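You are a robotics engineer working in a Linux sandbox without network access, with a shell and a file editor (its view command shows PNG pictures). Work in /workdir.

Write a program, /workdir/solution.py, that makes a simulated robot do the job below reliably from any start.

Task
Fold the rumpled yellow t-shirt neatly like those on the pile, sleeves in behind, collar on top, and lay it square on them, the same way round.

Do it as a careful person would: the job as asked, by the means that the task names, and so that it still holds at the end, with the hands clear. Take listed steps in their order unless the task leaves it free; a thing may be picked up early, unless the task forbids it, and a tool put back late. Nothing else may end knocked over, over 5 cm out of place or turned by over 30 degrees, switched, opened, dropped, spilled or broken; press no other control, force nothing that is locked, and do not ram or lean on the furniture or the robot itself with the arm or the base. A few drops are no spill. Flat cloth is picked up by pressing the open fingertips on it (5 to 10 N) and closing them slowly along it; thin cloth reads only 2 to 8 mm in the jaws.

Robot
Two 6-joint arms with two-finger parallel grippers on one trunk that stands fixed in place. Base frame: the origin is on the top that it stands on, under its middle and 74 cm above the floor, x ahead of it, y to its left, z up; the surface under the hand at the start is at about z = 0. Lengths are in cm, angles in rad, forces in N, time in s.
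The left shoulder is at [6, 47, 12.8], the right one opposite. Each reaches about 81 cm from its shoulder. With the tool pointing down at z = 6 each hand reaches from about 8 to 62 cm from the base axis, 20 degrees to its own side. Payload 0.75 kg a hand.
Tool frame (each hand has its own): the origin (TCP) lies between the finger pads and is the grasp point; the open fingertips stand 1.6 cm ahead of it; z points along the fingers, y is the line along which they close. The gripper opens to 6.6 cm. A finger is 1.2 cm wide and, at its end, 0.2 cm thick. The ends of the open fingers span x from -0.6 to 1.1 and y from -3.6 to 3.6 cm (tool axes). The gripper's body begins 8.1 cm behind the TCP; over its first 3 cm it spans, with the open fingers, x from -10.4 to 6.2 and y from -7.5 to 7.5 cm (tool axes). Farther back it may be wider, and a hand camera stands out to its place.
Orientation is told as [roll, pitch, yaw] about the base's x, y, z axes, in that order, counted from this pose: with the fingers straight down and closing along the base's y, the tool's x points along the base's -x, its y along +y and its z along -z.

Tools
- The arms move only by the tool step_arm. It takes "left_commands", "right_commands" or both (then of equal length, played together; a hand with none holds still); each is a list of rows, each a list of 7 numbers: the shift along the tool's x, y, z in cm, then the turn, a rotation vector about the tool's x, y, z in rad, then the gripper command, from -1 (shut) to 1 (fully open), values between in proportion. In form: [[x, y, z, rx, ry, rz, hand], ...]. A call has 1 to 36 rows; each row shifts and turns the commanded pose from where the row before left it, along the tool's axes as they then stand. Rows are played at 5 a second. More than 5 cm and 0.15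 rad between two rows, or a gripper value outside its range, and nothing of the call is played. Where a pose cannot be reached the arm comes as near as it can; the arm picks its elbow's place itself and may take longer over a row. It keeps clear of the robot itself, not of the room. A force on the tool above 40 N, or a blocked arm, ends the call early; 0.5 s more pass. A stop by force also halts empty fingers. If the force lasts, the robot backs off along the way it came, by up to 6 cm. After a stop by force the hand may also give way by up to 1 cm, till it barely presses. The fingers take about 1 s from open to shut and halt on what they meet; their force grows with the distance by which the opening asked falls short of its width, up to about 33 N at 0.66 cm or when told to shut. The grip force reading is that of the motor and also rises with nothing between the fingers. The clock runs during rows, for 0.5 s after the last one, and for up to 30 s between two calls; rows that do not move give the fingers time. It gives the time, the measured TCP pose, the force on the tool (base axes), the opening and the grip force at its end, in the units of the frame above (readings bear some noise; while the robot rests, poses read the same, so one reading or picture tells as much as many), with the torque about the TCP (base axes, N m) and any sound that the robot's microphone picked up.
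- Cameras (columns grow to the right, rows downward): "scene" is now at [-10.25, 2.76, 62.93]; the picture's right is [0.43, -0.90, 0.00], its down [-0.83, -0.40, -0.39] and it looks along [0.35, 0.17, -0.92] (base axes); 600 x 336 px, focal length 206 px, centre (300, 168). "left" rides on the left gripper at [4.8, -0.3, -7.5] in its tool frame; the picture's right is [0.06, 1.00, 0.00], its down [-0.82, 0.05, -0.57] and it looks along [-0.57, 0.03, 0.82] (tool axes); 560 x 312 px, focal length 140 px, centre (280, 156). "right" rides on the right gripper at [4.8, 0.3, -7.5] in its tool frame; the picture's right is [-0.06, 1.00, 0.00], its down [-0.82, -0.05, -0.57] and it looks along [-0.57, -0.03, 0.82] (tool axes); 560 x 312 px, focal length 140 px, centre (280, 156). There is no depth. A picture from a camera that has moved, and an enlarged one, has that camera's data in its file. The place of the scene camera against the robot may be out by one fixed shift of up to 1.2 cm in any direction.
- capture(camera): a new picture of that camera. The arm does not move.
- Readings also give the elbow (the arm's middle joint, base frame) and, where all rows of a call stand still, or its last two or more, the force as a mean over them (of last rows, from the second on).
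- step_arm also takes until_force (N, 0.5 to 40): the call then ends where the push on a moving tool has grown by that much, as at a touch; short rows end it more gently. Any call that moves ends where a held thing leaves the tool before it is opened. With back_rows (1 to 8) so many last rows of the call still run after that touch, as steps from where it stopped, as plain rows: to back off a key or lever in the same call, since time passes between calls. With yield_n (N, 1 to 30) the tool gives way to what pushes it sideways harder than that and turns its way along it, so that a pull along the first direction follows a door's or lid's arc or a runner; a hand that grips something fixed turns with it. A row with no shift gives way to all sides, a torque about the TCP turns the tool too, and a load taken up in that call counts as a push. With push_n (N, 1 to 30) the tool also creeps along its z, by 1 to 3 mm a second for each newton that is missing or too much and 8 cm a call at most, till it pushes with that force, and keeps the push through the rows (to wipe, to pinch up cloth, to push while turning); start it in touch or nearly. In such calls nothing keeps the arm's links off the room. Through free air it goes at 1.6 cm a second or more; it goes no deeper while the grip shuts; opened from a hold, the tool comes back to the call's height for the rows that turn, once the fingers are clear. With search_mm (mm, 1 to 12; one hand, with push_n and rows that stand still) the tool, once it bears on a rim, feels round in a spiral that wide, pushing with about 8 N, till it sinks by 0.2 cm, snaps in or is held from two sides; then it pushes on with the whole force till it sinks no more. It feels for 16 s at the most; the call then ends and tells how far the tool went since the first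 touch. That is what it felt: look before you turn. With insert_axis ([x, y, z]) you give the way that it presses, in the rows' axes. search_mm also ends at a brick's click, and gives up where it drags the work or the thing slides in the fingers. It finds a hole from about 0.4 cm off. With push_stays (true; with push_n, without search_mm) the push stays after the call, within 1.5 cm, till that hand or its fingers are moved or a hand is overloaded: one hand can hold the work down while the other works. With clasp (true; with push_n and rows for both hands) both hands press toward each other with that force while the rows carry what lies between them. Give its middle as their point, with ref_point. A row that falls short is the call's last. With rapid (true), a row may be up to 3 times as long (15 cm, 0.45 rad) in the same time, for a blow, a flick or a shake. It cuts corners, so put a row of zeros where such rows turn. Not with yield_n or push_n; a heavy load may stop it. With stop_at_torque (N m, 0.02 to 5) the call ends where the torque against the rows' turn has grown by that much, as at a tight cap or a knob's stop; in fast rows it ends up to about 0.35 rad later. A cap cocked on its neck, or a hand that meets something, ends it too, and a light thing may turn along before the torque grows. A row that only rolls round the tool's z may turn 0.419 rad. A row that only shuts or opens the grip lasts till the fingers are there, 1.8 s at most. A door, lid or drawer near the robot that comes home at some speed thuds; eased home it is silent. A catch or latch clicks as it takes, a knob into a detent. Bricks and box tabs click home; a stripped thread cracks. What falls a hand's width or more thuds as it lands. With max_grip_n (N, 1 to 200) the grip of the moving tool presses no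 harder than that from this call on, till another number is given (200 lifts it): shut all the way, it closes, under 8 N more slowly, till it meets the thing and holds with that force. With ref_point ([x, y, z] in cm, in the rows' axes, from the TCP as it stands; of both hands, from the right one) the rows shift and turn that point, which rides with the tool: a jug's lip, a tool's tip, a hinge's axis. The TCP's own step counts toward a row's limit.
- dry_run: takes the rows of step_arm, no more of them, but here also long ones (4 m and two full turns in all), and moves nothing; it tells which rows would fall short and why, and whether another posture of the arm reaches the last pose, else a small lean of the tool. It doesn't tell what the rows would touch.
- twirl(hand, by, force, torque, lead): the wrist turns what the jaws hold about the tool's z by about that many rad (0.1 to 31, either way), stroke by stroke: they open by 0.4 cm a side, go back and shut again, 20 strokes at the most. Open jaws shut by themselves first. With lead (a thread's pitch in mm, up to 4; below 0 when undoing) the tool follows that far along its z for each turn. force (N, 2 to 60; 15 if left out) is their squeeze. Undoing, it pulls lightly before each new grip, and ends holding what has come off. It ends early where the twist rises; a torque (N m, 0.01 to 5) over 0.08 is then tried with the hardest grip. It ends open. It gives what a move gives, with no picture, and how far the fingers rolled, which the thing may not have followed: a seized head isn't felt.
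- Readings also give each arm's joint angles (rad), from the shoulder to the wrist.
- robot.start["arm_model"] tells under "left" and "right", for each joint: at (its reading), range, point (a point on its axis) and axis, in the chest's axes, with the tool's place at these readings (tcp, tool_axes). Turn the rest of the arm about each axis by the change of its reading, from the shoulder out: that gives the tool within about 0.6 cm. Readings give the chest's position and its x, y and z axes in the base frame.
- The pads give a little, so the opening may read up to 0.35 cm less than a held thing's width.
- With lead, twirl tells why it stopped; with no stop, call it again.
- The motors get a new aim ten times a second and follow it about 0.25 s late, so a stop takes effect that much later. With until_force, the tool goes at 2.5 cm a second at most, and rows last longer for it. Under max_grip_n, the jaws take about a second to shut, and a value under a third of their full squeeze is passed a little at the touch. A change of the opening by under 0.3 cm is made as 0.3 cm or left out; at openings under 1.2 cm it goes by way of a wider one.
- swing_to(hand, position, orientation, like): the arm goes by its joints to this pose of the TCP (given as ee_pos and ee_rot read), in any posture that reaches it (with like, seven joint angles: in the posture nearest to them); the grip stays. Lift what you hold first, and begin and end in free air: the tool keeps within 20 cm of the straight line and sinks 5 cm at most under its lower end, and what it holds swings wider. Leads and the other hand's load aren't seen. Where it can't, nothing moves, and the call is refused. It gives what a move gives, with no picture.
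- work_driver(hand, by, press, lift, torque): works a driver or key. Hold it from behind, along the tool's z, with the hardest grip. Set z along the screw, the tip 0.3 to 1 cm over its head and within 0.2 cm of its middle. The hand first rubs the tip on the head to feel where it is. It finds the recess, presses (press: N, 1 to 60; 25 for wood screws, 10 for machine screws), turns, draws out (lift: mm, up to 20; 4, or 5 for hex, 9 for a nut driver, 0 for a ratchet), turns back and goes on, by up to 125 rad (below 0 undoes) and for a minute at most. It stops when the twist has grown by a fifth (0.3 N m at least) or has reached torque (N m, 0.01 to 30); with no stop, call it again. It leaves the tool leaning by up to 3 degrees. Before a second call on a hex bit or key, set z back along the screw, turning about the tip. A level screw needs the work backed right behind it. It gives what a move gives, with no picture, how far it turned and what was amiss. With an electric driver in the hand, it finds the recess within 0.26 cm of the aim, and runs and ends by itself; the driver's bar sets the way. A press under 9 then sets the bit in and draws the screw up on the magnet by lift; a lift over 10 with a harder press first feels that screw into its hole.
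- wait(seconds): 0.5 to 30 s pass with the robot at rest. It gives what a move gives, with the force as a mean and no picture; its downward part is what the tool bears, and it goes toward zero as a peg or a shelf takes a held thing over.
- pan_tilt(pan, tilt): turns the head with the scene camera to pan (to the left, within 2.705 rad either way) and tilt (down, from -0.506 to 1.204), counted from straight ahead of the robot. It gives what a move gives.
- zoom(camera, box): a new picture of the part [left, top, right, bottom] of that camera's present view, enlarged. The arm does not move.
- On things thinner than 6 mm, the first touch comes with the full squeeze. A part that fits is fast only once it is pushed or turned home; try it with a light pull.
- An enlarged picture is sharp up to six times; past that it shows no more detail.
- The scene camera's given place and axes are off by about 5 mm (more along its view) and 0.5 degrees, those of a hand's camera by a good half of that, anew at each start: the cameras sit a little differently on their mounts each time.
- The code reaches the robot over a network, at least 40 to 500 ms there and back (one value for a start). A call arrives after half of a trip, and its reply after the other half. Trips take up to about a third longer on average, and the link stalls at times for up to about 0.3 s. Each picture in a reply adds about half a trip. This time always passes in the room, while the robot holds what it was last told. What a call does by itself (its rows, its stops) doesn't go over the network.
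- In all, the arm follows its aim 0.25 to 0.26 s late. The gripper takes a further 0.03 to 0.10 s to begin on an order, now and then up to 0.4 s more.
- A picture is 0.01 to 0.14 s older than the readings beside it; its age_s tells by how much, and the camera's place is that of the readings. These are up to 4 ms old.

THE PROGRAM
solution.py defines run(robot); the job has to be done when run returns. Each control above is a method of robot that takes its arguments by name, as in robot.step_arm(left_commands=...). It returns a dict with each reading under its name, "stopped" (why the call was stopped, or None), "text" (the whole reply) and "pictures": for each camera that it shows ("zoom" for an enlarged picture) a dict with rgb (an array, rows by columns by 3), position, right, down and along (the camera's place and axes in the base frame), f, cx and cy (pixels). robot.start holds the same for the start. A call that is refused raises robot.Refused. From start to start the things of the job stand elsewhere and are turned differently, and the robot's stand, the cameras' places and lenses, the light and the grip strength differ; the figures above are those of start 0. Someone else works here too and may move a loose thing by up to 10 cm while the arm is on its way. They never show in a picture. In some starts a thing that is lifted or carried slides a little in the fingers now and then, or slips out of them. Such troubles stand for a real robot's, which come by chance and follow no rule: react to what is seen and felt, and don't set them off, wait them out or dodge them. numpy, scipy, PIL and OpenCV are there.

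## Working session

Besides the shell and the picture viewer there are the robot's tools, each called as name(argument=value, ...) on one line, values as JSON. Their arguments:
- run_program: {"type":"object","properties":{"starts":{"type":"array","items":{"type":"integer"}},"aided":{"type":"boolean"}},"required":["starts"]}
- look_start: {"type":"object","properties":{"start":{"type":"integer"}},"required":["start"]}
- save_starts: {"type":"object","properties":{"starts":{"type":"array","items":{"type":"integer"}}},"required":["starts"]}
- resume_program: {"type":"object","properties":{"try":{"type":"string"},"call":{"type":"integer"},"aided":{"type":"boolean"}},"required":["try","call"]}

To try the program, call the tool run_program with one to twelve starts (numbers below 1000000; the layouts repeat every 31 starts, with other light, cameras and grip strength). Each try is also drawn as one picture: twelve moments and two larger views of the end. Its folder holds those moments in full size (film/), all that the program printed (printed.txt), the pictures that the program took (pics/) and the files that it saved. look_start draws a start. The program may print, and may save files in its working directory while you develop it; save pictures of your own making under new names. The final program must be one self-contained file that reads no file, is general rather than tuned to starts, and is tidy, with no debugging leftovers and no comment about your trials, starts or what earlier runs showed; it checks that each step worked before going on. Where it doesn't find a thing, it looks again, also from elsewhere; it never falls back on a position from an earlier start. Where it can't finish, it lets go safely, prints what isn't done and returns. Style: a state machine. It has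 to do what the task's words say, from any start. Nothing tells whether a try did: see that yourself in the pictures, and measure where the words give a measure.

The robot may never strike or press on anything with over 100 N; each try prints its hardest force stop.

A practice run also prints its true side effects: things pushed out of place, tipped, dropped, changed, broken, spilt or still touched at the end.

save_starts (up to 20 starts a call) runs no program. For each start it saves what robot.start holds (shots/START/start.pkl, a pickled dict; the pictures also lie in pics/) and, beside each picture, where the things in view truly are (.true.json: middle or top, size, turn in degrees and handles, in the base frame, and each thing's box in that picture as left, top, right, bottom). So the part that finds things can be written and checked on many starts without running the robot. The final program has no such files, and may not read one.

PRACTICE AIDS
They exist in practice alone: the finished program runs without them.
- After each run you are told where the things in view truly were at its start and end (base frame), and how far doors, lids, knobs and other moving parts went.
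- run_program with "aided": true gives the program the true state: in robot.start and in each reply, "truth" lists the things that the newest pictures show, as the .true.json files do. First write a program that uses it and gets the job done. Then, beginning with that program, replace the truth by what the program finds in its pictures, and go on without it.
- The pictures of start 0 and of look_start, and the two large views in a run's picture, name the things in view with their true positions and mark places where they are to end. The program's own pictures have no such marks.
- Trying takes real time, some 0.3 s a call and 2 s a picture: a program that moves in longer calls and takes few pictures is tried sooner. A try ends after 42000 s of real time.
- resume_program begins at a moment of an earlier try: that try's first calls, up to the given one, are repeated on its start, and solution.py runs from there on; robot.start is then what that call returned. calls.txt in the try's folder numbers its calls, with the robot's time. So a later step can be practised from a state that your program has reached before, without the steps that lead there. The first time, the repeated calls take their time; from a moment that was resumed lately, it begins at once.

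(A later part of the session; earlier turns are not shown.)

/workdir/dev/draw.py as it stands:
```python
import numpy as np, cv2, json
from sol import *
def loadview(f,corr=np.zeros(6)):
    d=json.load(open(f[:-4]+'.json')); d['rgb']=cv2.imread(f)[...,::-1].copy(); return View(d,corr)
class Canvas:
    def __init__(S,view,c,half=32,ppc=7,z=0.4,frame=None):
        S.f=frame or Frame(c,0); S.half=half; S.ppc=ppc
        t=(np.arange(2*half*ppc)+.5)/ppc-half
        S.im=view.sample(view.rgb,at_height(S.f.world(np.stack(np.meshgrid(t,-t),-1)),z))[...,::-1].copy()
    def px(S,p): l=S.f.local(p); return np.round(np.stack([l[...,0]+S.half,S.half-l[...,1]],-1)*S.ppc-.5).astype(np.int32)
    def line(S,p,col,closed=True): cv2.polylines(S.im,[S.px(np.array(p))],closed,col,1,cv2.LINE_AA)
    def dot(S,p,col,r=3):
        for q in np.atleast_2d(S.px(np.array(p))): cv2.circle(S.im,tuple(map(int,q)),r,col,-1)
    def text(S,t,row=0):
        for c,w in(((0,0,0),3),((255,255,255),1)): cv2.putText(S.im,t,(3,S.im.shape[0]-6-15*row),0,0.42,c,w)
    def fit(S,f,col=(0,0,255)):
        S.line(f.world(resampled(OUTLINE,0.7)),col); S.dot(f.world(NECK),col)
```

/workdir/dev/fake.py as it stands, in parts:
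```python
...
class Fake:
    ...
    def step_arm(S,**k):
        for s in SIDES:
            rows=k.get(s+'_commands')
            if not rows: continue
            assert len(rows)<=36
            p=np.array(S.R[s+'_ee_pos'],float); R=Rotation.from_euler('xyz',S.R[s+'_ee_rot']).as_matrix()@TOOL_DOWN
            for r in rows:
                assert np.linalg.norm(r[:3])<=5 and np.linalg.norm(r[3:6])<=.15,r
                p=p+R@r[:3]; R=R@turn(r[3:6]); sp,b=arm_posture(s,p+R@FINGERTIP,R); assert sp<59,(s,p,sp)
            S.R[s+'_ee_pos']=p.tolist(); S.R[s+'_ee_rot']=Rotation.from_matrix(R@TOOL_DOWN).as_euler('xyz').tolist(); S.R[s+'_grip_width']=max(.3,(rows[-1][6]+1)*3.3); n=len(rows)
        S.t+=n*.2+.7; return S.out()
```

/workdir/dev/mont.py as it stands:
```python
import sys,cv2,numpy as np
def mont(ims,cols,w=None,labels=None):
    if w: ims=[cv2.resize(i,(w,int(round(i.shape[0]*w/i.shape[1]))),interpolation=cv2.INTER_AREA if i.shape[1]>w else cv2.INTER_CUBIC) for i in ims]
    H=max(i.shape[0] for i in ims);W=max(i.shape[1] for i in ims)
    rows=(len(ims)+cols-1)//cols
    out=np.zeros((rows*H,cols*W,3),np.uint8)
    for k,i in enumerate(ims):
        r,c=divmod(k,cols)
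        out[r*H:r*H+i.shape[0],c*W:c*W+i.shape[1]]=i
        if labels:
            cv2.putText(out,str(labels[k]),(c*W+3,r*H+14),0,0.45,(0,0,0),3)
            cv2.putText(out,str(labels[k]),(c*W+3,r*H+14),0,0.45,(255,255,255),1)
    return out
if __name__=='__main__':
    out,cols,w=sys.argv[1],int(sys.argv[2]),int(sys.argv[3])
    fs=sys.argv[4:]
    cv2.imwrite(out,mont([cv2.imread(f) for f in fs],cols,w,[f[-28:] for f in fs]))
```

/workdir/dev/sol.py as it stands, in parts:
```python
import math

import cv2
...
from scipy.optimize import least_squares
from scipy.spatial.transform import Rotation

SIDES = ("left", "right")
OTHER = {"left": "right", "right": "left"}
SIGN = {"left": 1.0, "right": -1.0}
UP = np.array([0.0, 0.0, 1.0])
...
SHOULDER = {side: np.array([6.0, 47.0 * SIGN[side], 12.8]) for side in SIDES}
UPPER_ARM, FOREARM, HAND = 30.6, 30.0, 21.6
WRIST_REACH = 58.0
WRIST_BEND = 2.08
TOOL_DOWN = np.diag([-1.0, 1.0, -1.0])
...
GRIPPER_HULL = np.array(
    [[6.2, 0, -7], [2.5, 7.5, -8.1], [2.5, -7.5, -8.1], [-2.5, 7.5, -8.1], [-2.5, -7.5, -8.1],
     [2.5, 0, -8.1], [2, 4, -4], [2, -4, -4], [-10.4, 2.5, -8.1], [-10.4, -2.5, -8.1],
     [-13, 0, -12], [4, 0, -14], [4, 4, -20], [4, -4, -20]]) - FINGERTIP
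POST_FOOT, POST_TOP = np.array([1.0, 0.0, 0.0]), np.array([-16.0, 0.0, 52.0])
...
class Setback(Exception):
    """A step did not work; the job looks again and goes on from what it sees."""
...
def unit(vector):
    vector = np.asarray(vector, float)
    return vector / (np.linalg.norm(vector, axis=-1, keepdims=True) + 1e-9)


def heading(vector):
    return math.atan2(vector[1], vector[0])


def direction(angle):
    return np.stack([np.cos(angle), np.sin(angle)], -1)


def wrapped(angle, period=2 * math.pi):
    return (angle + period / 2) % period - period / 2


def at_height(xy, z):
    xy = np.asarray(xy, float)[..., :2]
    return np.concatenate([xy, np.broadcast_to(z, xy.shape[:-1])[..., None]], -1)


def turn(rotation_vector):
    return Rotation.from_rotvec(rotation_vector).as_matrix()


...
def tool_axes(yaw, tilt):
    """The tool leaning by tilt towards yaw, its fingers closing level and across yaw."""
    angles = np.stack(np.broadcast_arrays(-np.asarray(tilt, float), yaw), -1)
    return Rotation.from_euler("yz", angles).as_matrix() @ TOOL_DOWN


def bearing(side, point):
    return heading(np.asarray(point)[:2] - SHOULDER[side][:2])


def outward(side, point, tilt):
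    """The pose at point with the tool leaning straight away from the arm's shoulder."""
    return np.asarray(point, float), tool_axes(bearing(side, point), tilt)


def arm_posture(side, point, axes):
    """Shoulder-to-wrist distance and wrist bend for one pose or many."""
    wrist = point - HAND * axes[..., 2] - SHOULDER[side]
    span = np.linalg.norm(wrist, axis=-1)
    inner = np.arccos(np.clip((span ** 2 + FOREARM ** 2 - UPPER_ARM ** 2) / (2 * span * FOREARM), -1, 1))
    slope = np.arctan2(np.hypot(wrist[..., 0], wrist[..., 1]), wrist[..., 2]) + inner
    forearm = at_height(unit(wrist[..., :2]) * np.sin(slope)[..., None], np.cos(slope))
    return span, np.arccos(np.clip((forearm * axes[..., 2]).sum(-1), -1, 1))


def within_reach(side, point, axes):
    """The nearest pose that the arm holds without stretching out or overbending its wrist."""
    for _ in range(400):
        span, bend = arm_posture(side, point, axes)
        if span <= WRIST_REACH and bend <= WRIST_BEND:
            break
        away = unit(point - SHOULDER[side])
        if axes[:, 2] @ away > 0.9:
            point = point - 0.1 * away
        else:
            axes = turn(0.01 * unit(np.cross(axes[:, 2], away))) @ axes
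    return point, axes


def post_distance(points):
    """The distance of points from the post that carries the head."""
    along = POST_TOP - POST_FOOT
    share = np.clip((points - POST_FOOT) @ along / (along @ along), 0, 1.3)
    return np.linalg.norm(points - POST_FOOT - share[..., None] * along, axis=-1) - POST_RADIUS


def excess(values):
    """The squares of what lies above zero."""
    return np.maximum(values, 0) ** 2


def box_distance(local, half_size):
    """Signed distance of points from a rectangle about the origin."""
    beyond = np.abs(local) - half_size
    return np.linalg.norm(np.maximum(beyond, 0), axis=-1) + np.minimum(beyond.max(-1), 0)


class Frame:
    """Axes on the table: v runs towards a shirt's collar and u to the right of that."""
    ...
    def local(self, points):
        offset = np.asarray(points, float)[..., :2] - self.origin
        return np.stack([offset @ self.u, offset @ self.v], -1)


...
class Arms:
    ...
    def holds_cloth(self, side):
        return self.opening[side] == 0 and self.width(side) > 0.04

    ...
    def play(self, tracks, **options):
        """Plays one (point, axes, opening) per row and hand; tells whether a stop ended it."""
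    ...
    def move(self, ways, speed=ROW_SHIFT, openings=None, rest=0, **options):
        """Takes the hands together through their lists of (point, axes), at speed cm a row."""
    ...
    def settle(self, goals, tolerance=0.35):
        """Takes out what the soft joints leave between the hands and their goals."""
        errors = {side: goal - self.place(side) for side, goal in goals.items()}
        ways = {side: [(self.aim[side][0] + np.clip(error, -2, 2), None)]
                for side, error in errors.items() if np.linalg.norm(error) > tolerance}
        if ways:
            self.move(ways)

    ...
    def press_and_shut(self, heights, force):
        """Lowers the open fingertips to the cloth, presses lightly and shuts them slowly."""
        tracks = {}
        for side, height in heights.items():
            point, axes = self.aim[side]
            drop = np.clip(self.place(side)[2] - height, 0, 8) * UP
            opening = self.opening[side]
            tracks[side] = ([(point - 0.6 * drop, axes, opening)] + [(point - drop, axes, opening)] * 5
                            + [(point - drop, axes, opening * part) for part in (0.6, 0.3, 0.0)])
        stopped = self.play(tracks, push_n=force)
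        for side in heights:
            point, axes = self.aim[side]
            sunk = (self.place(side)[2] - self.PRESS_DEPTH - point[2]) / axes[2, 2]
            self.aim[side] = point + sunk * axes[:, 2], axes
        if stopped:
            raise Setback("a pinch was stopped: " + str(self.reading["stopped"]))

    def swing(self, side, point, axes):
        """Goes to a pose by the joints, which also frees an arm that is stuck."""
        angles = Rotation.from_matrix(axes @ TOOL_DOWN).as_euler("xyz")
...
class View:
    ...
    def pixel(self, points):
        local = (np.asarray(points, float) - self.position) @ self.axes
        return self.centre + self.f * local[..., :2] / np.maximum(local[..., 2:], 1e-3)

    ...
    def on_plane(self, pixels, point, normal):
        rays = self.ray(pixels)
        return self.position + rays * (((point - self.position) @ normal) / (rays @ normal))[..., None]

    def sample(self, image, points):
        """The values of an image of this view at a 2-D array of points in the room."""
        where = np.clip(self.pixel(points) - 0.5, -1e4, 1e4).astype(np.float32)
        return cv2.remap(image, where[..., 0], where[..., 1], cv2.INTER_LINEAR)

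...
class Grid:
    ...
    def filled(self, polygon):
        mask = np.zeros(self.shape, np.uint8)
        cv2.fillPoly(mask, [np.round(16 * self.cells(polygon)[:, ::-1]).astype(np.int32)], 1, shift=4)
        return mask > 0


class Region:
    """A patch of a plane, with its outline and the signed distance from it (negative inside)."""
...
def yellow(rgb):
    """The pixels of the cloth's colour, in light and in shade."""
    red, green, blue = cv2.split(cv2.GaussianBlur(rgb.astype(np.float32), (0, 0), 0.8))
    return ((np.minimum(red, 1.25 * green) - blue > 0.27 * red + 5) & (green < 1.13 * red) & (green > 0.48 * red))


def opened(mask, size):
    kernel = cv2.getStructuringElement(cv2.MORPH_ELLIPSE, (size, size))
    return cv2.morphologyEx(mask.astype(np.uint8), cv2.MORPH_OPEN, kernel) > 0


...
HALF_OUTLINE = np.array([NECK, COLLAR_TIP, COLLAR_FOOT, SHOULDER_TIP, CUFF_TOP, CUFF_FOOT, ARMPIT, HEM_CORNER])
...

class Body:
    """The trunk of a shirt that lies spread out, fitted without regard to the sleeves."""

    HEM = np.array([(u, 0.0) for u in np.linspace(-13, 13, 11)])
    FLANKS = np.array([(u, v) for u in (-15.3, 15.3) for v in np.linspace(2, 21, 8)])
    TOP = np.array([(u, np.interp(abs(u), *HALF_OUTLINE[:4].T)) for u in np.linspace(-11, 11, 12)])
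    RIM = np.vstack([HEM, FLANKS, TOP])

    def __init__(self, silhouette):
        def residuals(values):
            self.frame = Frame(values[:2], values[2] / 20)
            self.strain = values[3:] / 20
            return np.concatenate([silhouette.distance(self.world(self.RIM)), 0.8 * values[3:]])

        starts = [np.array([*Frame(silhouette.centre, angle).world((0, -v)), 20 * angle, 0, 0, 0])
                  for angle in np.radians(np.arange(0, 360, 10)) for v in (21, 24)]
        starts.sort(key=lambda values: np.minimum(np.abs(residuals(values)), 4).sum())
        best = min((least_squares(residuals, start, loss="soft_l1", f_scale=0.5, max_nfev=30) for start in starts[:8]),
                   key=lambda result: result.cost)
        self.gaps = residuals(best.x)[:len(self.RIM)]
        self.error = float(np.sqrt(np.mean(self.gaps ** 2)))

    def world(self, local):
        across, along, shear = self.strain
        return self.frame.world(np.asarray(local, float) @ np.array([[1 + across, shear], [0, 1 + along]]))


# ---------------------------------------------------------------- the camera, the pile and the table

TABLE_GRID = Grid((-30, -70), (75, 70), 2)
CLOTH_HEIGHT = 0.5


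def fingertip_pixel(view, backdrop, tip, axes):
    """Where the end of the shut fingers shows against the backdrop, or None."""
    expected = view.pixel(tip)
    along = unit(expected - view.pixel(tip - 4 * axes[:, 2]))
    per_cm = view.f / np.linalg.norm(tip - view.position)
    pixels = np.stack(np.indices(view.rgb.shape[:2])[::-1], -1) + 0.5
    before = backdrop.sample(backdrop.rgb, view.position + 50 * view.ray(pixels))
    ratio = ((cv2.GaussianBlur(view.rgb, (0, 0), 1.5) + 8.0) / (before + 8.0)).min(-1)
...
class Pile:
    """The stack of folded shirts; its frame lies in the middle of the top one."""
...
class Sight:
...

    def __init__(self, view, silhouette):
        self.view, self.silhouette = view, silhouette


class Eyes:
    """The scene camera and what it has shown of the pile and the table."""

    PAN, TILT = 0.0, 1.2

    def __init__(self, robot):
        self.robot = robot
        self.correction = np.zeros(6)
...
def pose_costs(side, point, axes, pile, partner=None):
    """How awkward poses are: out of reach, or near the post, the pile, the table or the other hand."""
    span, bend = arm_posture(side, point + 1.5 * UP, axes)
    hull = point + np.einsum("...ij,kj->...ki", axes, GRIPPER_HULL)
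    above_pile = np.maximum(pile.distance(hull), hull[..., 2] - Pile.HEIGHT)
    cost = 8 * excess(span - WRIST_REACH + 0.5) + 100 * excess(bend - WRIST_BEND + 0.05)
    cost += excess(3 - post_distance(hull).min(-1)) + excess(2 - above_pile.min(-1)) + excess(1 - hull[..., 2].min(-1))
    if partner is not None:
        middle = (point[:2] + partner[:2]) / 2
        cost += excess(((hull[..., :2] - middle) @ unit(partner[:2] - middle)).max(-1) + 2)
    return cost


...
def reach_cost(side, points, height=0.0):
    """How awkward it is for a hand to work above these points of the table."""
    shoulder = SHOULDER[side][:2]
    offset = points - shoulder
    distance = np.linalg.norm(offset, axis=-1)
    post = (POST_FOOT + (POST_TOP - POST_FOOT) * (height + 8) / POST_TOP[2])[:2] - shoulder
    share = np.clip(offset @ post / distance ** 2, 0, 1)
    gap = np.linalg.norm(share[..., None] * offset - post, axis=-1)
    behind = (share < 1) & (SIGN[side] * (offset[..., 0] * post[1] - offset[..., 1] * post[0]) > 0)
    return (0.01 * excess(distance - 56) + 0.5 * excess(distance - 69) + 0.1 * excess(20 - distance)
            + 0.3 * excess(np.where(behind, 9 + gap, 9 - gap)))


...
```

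View /workdir/view/a.png

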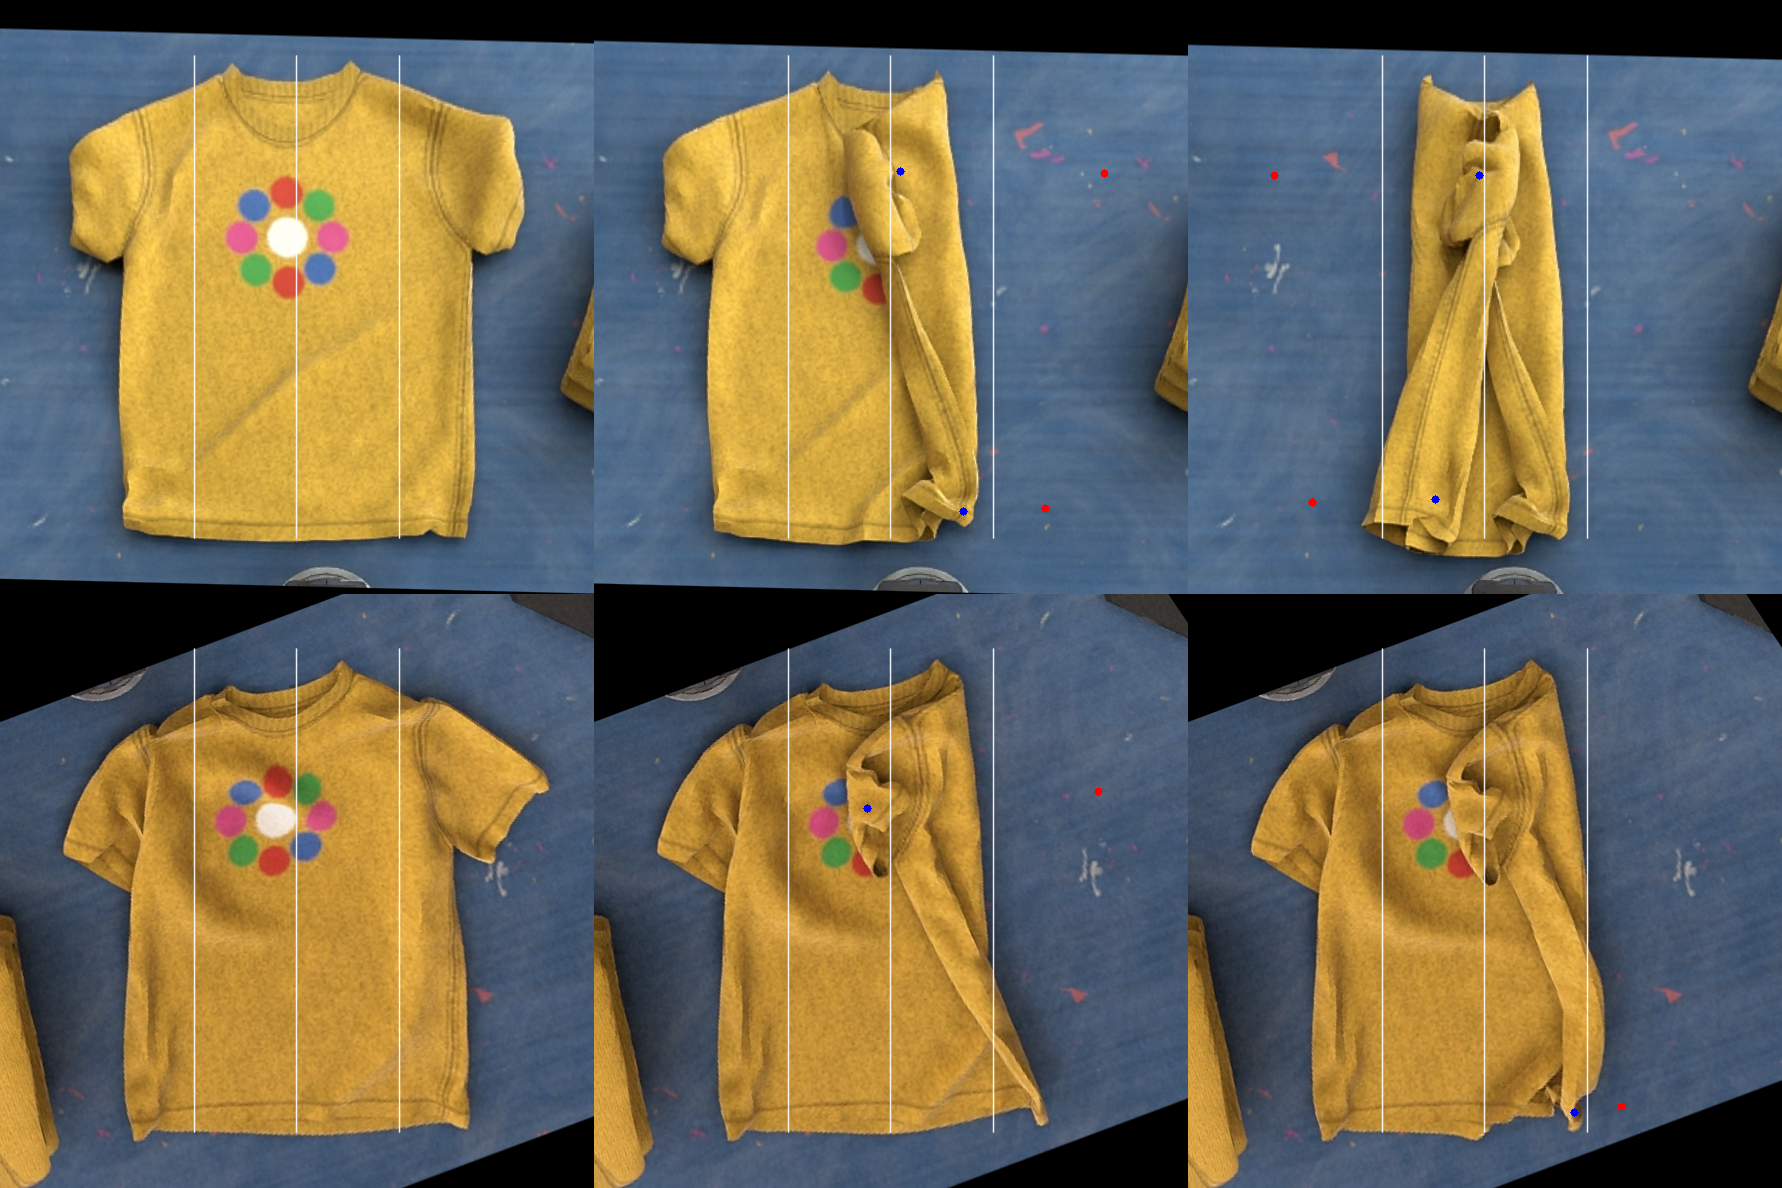

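```bash
cd /workdir; python - <<'E'
import re
def sub(f,a,b):
    s=open(f).read(); assert a in s,(f,a); open(f,'w').write(s.replace(a,b))
f='src/a_geometry.py'
sub(f,'''    angles = np.stack(np.broadcast_arrays(-np.asarray(tilt, float), yaw), -1)
    return Rotation.from_euler("yz", angles).as_matrix() @ TOOL_DOWN
''','''    yaw, tilt = np.broadcast_arrays(yaw, tilt)
    ahead, sine, cosine = at_height(direction(yaw), 0.0), np.sin(tilt)[..., None], np.cos(tilt)[..., None]
    return np.stack([-cosine * ahead - sine * UP, np.cross(UP, ahead), sine * ahead - cosine * UP], -1)


def lean_of(axes):
    """The level rotation vector by which a tool leans away from straight down."""
    return unit(np.cross(-UP, axes[:, 2])) * math.acos(np.clip(-axes[2, 2], -1, 1))


def yaw_of(axes):
    """The yaw that a tool has when it is stood upright."""
    return heading(-(turn(-lean_of(axes)) @ axes)[:, 0])
''')
sub(f,'''    """Shoulder-to-wrist distance and wrist bend for one pose or many."""''','''    """Shoulder-to-wrist distance, wrist bend and the forearm's direction for one pose or many."""''')
sub(f,'''    return span, np.arccos(np.clip((forearm * axes[..., 2]).sum(-1), -1, 1))''','''    return span, np.arccos(np.clip((forearm * axes[..., 2]).sum(-1), -1, 1)), forearm''')
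sub(f,'''        span, bend = arm_posture(side, point, axes)''','''        span, bend, _ = arm_posture(side, point, axes)''')
f='src/b_motion.py'
sub(f,'''        return self.opening[side] == 0 and self.width(side) > 0.04''','''        return self.opening[side] == 0 and 0.04 < self.width(side) < 2.5''')
sub(f,'''        stopped = self.play(tracks, push_n=force)
''','''        stopped = self.play(tracks, push_n=force)
''')
sub(f,'''            raise Setback("a pinch was stopped: " + str(self.reading["stopped"]))
''','''            raise Setback("a pinch was stopped: " + str(self.reading["stopped"]))
        if any(self.width(side) > 2.5 for side in heights):
            self.play({side: [(self.aim[side][0] + 0.4 * UP, self.aim[side][1], 0.0)] * 6 for side in heights})
''')
f='src/e_room.py'
sub(f,'''    def __init__(self, view, silhouette):
        self.view, self.silhouette = view, silhouette
''','''    def __init__(self, view, silhouette):
        self.view, self.silhouette = view, silhouette
        points = silhouette.grid.points()
        colours = view.sample(view.rgb, at_height(points, CLOTH_HEIGHT))
        lit = colours.max(-1) > 0.4 * np.median(colours[silhouette.mask][:, 0])
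        self.print = points[opened((silhouette.field < -0.7) & ~yellow(colours) & lit, 7)]

    def print_area(self, frame):
        """How much of the print shows on the chest of a shirt whose hem is the frame's origin."""
        return float((box_distance(frame.local(self.print) - (0, 28), (9, 9)) < 0).sum()) / self.silhouette.grid.per_cm ** 2
''')
s=open('src/d_pattern.py').read(); s=s[:s.index('class Body:')]
s+='''class Body:
    """The trunk of a shirt that lies spread out, fitted without regard to the sleeves."""

    HEM = np.array([(u, 0.0) for u in np.linspace(-8, 8, 7)])
    FLANKS = np.array([(u, v) for u in (-15.3, 15.3) for v in np.linspace(7, 21, 7)])
    TOP = np.array([(u, np.interp(abs(u), *HALF_OUTLINE[:4].T)) for u in np.linspace(-11, 11, 15)])
    RIM = np.vstack([HEM, FLANKS, TOP])

    def __init__(self, silhouette, guess):
        def residuals(values):
            self.frame = Frame(values[:2], values[2] / 20)
            self.strain = values[3:] / 20
            return np.concatenate([silhouette.distance(self.world(self.RIM)), 0.8 * values[3:]])

        best = least_squares(residuals, np.array([*guess.origin, 20 * guess.angle, 0, 0, 0]),
                             loss="soft_l1", f_scale=0.5, diff_step=1e-3)
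        self.error = float(np.sqrt(np.mean(residuals(best.x)[:len(self.RIM)] ** 2)))

    def world(self, local):
        across, along, shear = self.strain
        return self.frame.world(np.asarray(local, float) @ np.array([[1 + across, shear], [0, 1 + along]]))


def tips_of(silhouette, depth=3.0):
    """The corners of a silhouette, as (index on its outline, inward direction, sharpness)."""
    outline = silhouette.outline
    step = round(depth / 0.25)
    before, after = np.roll(outline, step, 0) - outline, np.roll(outline, -step, 0) - outline
    inwards = unit(unit(before) + unit(after))
    sharpness = np.where(silhouette.distance(outline + 0.5 * (before + after)) < 0,
                         math.pi - np.arccos(np.clip((unit(before) * unit(after)).sum(1), -1, 1)), 0)
    return [(k, inwards[k], float(sharpness[k])) for k in range(len(outline))
            if sharpness[k] > 0.5 and sharpness[k] >= np.roll(sharpness, step - k)[:2 * step + 1].max()]


def likely_hems(silhouette):
    """Straight edges between two corners that may be the hem: (doubt, frame, width), the best first."""
    outline, found = silhouette.outline, []
    corners = [index for index, _, sharpness in tips_of(silhouette) if sharpness > 0.6]
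    for first, second in itertools.permutations(corners, 2):
        ring = np.roll(outline, -first, 0)
        last = (second - first) % len(outline)
        width = np.linalg.norm(ring[last] - ring[0])
        if not 23 < width < 36 or 0.25 * last > 1.3 * width:
            continue
        frame = Frame((ring[0] + ring[last]) / 2, heading(ring[last] - ring[0]) + math.pi / 2)
        if frame.local(silhouette.centre)[1] < 0:
            frame = Frame(frame.origin, frame.angle + math.pi)
        ring = frame.local(ring)
        doubt = ((width - 30.8) / 2.5) ** 2 + (np.abs(ring[:last, 1]).mean() / 0.9) ** 2
        doubt += excess((34 - ring[:, 1].max()) / 4) + excess((ring[:, 1].max() - 47) / 2)
        for corner, way in ((0, -1), (last, 1)):
            flank = (ring[(corner + way * np.arange(12, 76)) % len(ring)] - ring[corner]) * (-np.sign(ring[corner, 0]), 1)
            slant = np.median(np.arctan2(flank[:, 0], flank[:, 1]))
            doubt += (slant / (0.21 if slant < 0 else 0.49)) ** 2 + np.abs(flank @ direction(-slant)).mean() ** 2
        found.append((float(doubt), frame, float(width)))
    return sorted(found, key=lambda entry: entry[0])
'''
open('src/d_pattern.py','w').write(s)
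sub('src/a_geometry.py','import math\n','import itertools\nimport math\n')
E
cat > src/f_plan.py <<'E'


# ---------------------------------------------------------------- planning

TWISTS = np.radians(np.arange(-140, 141, 5))
TILTS = np.radians(np.arange(-30, 51, 5))
LEANS = turn([(0, 0, 0)] + [angle * at_height(direction(azimuth), 0.0) for angle in np.radians(np.arange(12, 100, 12))
                            for azimuth in np.radians(np.arange(0, 360, 20))])


def pose_costs(side, point, axes, pile, partner=None):
    """How awkward poses are: out of reach, or near the post, the pile, the table or the other hand."""
    span, bend, forearm = arm_posture(side, point + 1.0 * UP, axes)
    roll = np.arctan2((forearm * axes[..., 1]).sum(-1), -(forearm * axes[..., 0]).sum(-1))
    cost = 8 * excess(span - WRIST_REACH + 0.5) + 100 * excess(bend - WRIST_BEND + 0.08)
    cost += 10 * excess(0.35 - bend) + 30 * excess(np.abs(roll) - 2.5) * (bend > 0.6)
    hull = point + np.swapaxes(axes @ GRIPPER_HULL.T, -1, -2)
    arm = (point - HAND * axes[..., 2])[..., None, :] - forearm[..., None, :] * np.array([[0], [9], [18]])
    cost += excess(3 - post_distance(hull).min(-1)) + excess(7 - post_distance(arm).min(-1))
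    cost += excess(1 - hull[..., 2].min(-1))
    if pile.distance(point) < 25 and point[2] < 25:
        cost += excess(2 - np.maximum(pile.distance(hull), hull[..., 2] - Pile.HEIGHT).min(-1))
    if partner is not None:
        middle = (point[:2] + partner[:2]) / 2
        cost += excess(((hull[..., :2] - middle) @ unit(partner[:2] - middle)).max(-1) + 2.5)
    return cost + (1.0 if point[2] < 10 else 0.3) * (1 + axes[..., 2, 2]) + (point[2] < 10) * 2 * axes[..., 2, 1] ** 2


class Pinch:
    """Where the fingers are to pinch, and the heading of the line along which they close."""

    def __init__(self, point, closing, height=0.3, strictness=4.0):
        self.point, self.closing, self.strictness = at_height(point, height), closing, strictness


class Plan:
    """Poses for one hand or two along legs of points, so that the cloth in the fingers is twisted little.

    A hand starts with a Pinch or from the pose in which it holds cloth already. A leg gives each
    hand an array of points.
    """

    def __init__(self, pile, starts, legs, twist_cost=1.0):
        sides = list(starts)
        first = {side: start.point if isinstance(start, Pinch) else start[0] for side, start in starts.items()}
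        lines = {side: np.vstack([first[side]] + [leg[side] for leg in legs]) for side in sides}
        ends = np.cumsum([0] + [len(leg[sides[0]]) for leg in legs])
        keys = sorted({*ends, *((a + b) // 2 for a, b in zip(ends, ends[1:]) if b - a > 4)})
        across = lines[sides[0]] - lines[sides[-1]]
        turns = np.unwrap(np.arctan2(across[:, 1], across[:, 0]))[keys]
        self.cost, poses = 0.0, {}
        for side in sides:
            partners = lines[OTHER[side]][keys] if len(sides) == 2 else [None] * len(keys)
            cost, axes = self._key_axes(pile, side, starts[side], lines[side][keys], partners, turns, twist_cost)
            self.cost += cost
            every = Slerp(keys, Rotation.from_matrix(axes))(np.arange(ends[-1] + 1)).as_matrix() if legs else axes
            poses[side] = list(zip(lines[side], every))
        self.starts = {side: poses[side][0] for side in sides}
        self.legs = [{side: poses[side][a + 1:b + 1] for side in sides} for a, b in zip(ends, ends[1:])]

    @staticmethod
    def _key_axes(pile, side, start, points, partners, turns, twist_cost):
        yaws = [bearing(side, point) + TWISTS for point in points]
        options = [LEANS @ tool_axes(yaw[:, None], 0.0) for yaw in yaws]
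        if isinstance(start, Pinch):
            options[0] = tool_axes(yaws[0][:, None], TILTS)
            total = start.strictness * wrapped(yaws[0] + math.pi / 2 - start.closing, math.pi) ** 2
        else:
            yaws[0] = np.array([bearing(side, points[0]) + wrapped(yaw_of(start[1]) - bearing(side, points[0]))])
            options[0], total = start[1][None, None], np.zeros(1)
        costs = [pose_costs(side, *stop) for stop in zip(points, options, itertools.repeat(pile), partners)]
        if isinstance(start, Pinch):
            total += costs[0].min(1) + 0.15 * TWISTS ** 2
        came_from = []
        for k in range(1, len(points)):
            twist = yaws[k] - yaws[k - 1][:, None]
            step = total[:, None] + twist_cost * (twist - turns[k] + turns[k - 1]) ** 2 + 50 * excess(np.abs(twist) - 2)
            came_from.append(step.argmin(0))
            total = step.min(0) + costs[k].min(1) + 0.05 * TWISTS ** 2
        chosen = [total.argmin()]
        for links in reversed(came_from):
            chosen.insert(0, links[chosen[0]])
        axes = []
        for index, option, cost in zip(chosen, options, costs):
            change = 0.7 * ((option[index][..., 2] - axes[-1][:, 2]) ** 2).sum(-1) if axes else 0
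            axes.append(option[index, (cost[index] + change).argmin()])
        return float(total.min()), np.array(axes)


def lay_points(frame, spot, length, drag, end_height=1.5, base=0.0):
    """The way of a hand that lays hanging cloth of this length along the frame's v and ends on spot."""
    share = np.linspace(0, 1, 9)
    places = frame.world(np.array(spot) - np.outer((length + drag) * (1 - share), (0, 1)))
    return at_height(places, base + end_height + (length + 1.5 - end_height) * (1 - share ** 1.35))


def arch_points(start, end, rise):
    """The way of a hand that folds cloth over from start to end."""
    angles = np.linspace(0, math.pi, 11)[1:, None]
    height = rise * np.linalg.norm((end - start)[:2]) / 2
    return start + (end - start) * (1 - np.cos(angles)) / 2 + height * np.sin(angles) * UP


def reach_cost(side, points, height=0.0):
    """How awkward it is for a hand to work above these points of the table."""
    shoulder = SHOULDER[side][:2]
    offset = points - shoulder
    distance = np.linalg.norm(offset, axis=-1)
    stretch = np.hypot(distance, max(height - 13, 0)) - 0.5 * min(height, 12)
    post = (POST_FOOT + (POST_TOP - POST_FOOT) * (height + 8) / POST_TOP[2])[:2] - shoulder
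    share = np.clip(offset @ post / distance ** 2, 0, 1)
    gap = np.linalg.norm(share[..., None] * offset - post, axis=-1)
    behind = (share < 1) & (SIGN[side] * (offset[..., 0] * post[1] - offset[..., 1] * post[0]) > 0)
    return (0.01 * excess(stretch - 56) + 0.5 * excess(stretch - 69) + 0.1 * excess(21 - distance)
            + 0.3 * excess(np.where(behind, 10 + gap, 10 - gap)))


class Floor:
    """Finds places on the table where cloth lies free and in view, and the hands are at ease."""

    def __init__(self, eyes):
        points = TABLE_GRID.points()
        shadow = eyes.overview.on_plane(eyes.overview.pixel(eyes.pile.corners()), np.zeros(3), UP)[:, :2]
        hidden = Region(TABLE_GRID, TABLE_GRID.filled(cv2.convexHull(shadow.astype(np.float32))[:, 0]))
        things = np.minimum(eyes.table.things.field, eyes.pile.distance(points))
        self.crowding = (excess(2 - things) + 0.1 * excess(6 - things) + 0.5 * excess(2.5 - hidden.field)
                         + 0.6 * excess(eyes.table.top.field + 2) + 0.05 * excess(eyes.table.top.field + 6))
        middles = points[eyes.table.top.mask]
        self.middles = middles[(np.abs(middles[:, 1]) < 45) & (middles[:, 0] > -5) & (middles % 1.5 == 0).all(1)]

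    def best_frame(self, footprint, reaches, angles):
        """The cost and frame for a footprint; reaches lists (side, point, height) that a hand has to get to."""
        best = (math.inf, None)
        for angle in angles:
            frame = Frame((0, 0), angle)
            origins = self.middles - frame.world(footprint.mean(0))
            cells = np.clip(np.round(TABLE_GRID.cells(origins[:, None] + frame.world(footprint))).astype(int),
                            0, np.array(TABLE_GRID.shape) - 1)
            costs = self.crowding[cells[..., 0], cells[..., 1]]
            costs = 2 * costs.mean(1) + 0.2 * costs.max(1) + 0.01 * np.linalg.norm(self.middles - (20, 0), axis=1)
            for side, point, height in reaches:
                costs += reach_cost(side, origins + frame.world(point), height)
            best = min(best, (float(costs.min()), Frame(origins[costs.argmin()], angle)), key=lambda entry: entry[0])
        return best


def lattice(us, vs):
    return np.array([(u, v) for u in us for v in vs], float)


def around(angle, spread, step=10):
    return angle + np.radians(np.arange(-spread, spread + 1, step))
E
sed -i 's/from scipy.spatial.transform import Rotation$/from scipy.spatial.transform import Rotation, Slerp/' src/a_geometry.py
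cat > src/g_hands.py <<'E'


# ---------------------------------------------------------------- handling cloth

class Hands:
    """Pinches cloth, carries it and lets go of it."""

    TRAVEL_HEIGHT, HOVER_HEIGHT = 13.0, 2.6
    REST = {side: outward(side, (33, 47 * SIGN[side], 24), 0.0) for side in SIDES}

    def __init__(self, arms):
        self.arms = arms

    def _route(self, side, point, axes):
        """A way to a pose above the things on the table, turning the wrist the way that is free."""
        start, start_axes = self.arms.aim[side]
        start = at_height(start, max(start[2], self.TRAVEL_HEIGHT))
        end = at_height(point, max(point[2], self.TRAVEL_HEIGHT))
        middle = (start + end) / 2
        middle[0] = max(middle[0], min(20.0, 34.0 - abs(middle[1])))
        twists = [wrapped(yaw_of(each) - bearing(side, place)) for place, each in ((start, start_axes), (end, axes))]
        lean = (lean_of(start_axes) + lean_of(axes)) / 2
        halfway = turn(lean) @ tool_axes(bearing(side, middle) + sum(twists) / 2, 0.0)
        return [(start, start_axes), (middle, halfway), (end, axes), (point, axes)]

    def go(self, poses, openings=None):
        self.arms.move({side: self._route(side, *pose) for side, pose in poses.items()}, openings=openings)

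    def park(self, sides=SIDES):
        """Takes hands out of the camera's view, keeping most of their twist."""
        poses = {}
        for side in sides:
            (point, axes), rest = self.arms.aim[side], self.REST[side][0]
            if np.linalg.norm(point - rest) > 1:
                twist = np.clip(wrapped(yaw_of(axes) - bearing(side, point)), -1.6, 1.6)
                poses[side] = rest, tool_axes(bearing(side, rest) + twist, 0.0)
        if poses:
            self.go(poses)

    def pinch(self, poses, opening, force=6.0):
        """Pinches the cloth at these poses; a hand that gets none tries once more, wider and harder."""
        arms = self.arms
        above = {side: point + self.HOVER_HEIGHT * UP for side, (point, _) in poses.items()}
        self.go({side: (above[side], axes) for side, (_, axes) in poses.items()}, dict.fromkeys(poses, opening))
        arms.settle(above, 0.5)
        arms.press_and_shut({side: point[2] + 0.5 for side, (point, _) in poses.items()}, force)
        empty = [side for side in poses if not arms.holds_cloth(side)]
        if empty:
            arms.move({side: [(above[side], None)] for side in empty}, openings=dict.fromkeys(empty, opening + 1), rest=4)
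            arms.settle({side: above[side] for side in empty}, 0.5)
            arms.press_and_shut({side: poses[side][0][2] + 0.5 for side in empty}, force + 3)
        if not all(arms.holds_cloth(side) for side in poses):
            raise Setback("the fingers caught no cloth")

    def carry(self, legs, speed, rest=0):
        """Takes the held cloth along legs of a plan and makes sure that it is still held."""
        self.arms.move({side: [pose for leg in legs for pose in leg[side]] for side in legs[0]}, speed=speed, rest=rest)
        if not all(self.arms.holds_cloth(side) for side in legs[0]):
            raise Setback("the cloth slipped out of the fingers")

    def let_go(self, sides, opening=3.5, sweep=(0.0, 0.0)):
        """Opens the fingers, sweeps them along the cloth if asked, and lifts them clear."""
        arms = self.arms
        arms.play({side: [(*arms.aim[side], opening)] * 2 for side in sides})
        ways = {}
        for side in sides:
            point, axes = arms.aim[side]
            swept = point + at_height(sweep, 0.0)
            ways[side] = [(swept, None), (swept + 3 * UP - 2 * axes[:, 2], None)]
        arms.move(ways, speed=2.0)
E
python dev/build.py; sed -i 's/sp,b=arm_posture/sp,b,_=arm_posture/' dev/fake.py; python -c "
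import sys; sys.path.insert(0,'dev')
from sol import *
R=Rotation.from_euler('yz',[-.4,1.1]).as_matrix()@TOOL_DOWN; print(np.abs(R-tool_axes(1.1,.4)).max(), yaw_of(R), lean_of(R), np.abs(turn(lean_of(R))@tool_axes(yaw_of(R),0)-R).max())"; grep -h -B3 -A12 "fell short" runs/007_start*/log.txt | grep -v "^  File\|^    " | cut -c1-220 | head -40
```

```text
5.551115123125783e-17 1.1 [ 0.35648294 -0.18143845  0.        ] 9.460889294210517e-10
sol.Setback: the right hand fell short of its pose
--
sol.Setback: the left hand fell short of its pose
--
sol.Setback: the left hand fell short of its pose
--
sol.Setback: the left hand fell short of its pose
```

```bash
cd /workdir; for f in $(grep -l "fell short" runs/007_start*/log.txt); do echo $f; grep -B5 Traceback $f | cut -c1-200; grep -A1 "exp7.py" $f | tail -2 | cut -c1-160; done; ls runs/007_start2/film; python dev/mont.py view/a.png 2 800 $(for f in $(grep -l "fell short" runs/007_start*/log.txt); do ls $(dirname $f)/film/*.png | sed -n 12p; done)
```

```text
runs/007_start16/log.txt
   packet 19.712428231434277 41.12920501607694 [-10.8   7. ]
   transfer 1.6301762631180936 [  81.2   35.  -200.3]
[174] 386s/6828 pinch packet | r [48.1  6.5  1.8] e=[-0.2  0.2  0.6] F=[-8.4 -7.6  8.5] w=0.14
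[175] 388s/6848 lift3 | r [47.8  5.8  1.8] e=[-0.4  0.3 -1.2] F=[ 9.6 12.5  1.4] w=0.14
[176] 391s/6957 lifted | r [40.4  5.4 26.6] e=[ 0.3  0.1 -2.8] F=[ 2.4  3.2 -3. ] w=0.14
Traceback (most recent call last):
  File "/workdir/dev/exp7.py", line 176, in transfer
    S.hands.lay(G,{s:(0,0)},{s:tool_axes(y+DD,t)},L-2,drag+2,speed=2,end_height=2.5,base=6.2); S.note('onpile',[s]); S.snap('onpile')
runs/007_start17/log.txt
[89] 166s look L3 area=710 ([[37.8, -14.5, 0.7], [36.4, -9.0, 1.9], [31.3, 24.8, 1.0], [17.9, 10.9, 0.9]], [37.2, 28.0, 0.2], 0.46, 3.9)
   fits c1.44 c1.55 c1.57 c1.95 F2.87
[92] 177s/4060 pinch pair | l [42.7 28.1  0.1] e=[ 0.8 -0.2  0.6] F=[1.  0.3 9.3] w=0.42 | r [20.6 10.6  0.5] e=[0.5 0.7 0.6] F=[-1.  -9.1  8.4] w=0.35
   d 25.900000000000002 turn 50.55493355148849 k -1
[94] 183s/4166 hang | l [57.6 17.6 44.6] e=[ 0.3  0.2 -0.4] F=[1.2 0.5 2.1] w=0.37 | r [57.1 -8.2 43.7] e=[-0.2  0.2 -1.3] F=[-6.7 -6.  -5.9] w=0.34
Traceback (most recent call last):
  File "/workdir/dev/exp7.py", line 109, in spread
    S.hands.lay(G,sp,ax,length,V['drag'],speed=V['lay_speed']); S.note('laid')
runs/007_start19/log.txt
[64] 125s look L2 area=1074 ([[29.5, 8.7, 0.6], [39.9, 35.1, 0.5], [13.3, 12.8, 0.5], [49.4, -11.8, 1.2]], [29.0, -8.2, 0.2], 0.68, 4.1)
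   fits c0.30 c0.30 c1.27 F2.00 c1.94
[67] 142s/2610 pinch pair | l [22.   0.9  0.2] e=[ 0.6 -0.6  0.6] F=[-0.4 -1.5  9. ] w=0.81 | r [ 41.6 -10.1   0.3] e=[0.8 0.2 0.6] F=[ 0.7 -0.1  8.4] w=0.75
   d 22.3 turn -60.27609227017793 k 1
[69] 147s/2789 hang | l [ 2.9 15.8 42. ] e=[ 0.2 -1.3 -0.5] F=[-0.5 -5.9  6.1] w=0.35 | r [ 5.4 -4.5 39.7] e=[ 2.7  0.6 -2.8] F=[ 4.8  2.1 -2.1] w=0.34
Traceback (most recent call last):
  File "/workdir/dev/exp7.py", line 109, in spread
    S.hands.lay(G,sp,ax,length,V['drag'],speed=V['lay_speed']); S.note('laid')
runs/007_start30/log.txt
[39] 77s look L1 area=992 ([[40.6, -2.3, 0.2], [14.2, 4.7, 0.2], [12.5, 37.2, 0.1], [27.5, 17.6, 0.1]], [31.2, 40.0, 0.2], 0.65, 2.6)
   fits c0.36 c0.36 c0.81 c1.64 F2.26
[42] 89s/1527 pinch pair | l [15.4  6.1  0.1] e=[ 0.6 -0.2  0.6] F=[ 0.1 -2.7  8.9] w=0.2 | r [40.3 -0.8  0.3] e=[0.5 0.2 0.6] F=[-0.4 -0.5  7.7] w=0.2
   d 25.900000000000002 turn -87.92924244780468 k -1
[44] 97s/1802 hang | l [59.9 17.7 45. ] e=[ 0.  -0.5  0. ] F=[-4.9  1.1 -1.7] w=0.16 | r [53.5 -6.  43.2] e=[ 0.3  0.8 -1.8] F=[7.7 7.3 5.8] w=0.2
Traceback (most recent call last):
  File "/workdir/dev/exp7.py", line 109, in spread
    S.hands.lay(G,sp,ax,length,V['drag'],speed=V['lay_speed']); S.note('laid')
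00_0s.png
01_10s.png
02_27s.png
03_45s.png
04_58s.png
05_78s.png
06_91s.png
07_105s.png
08_128s.png
09_150s.png
10_160s.png
11_191s.png
```

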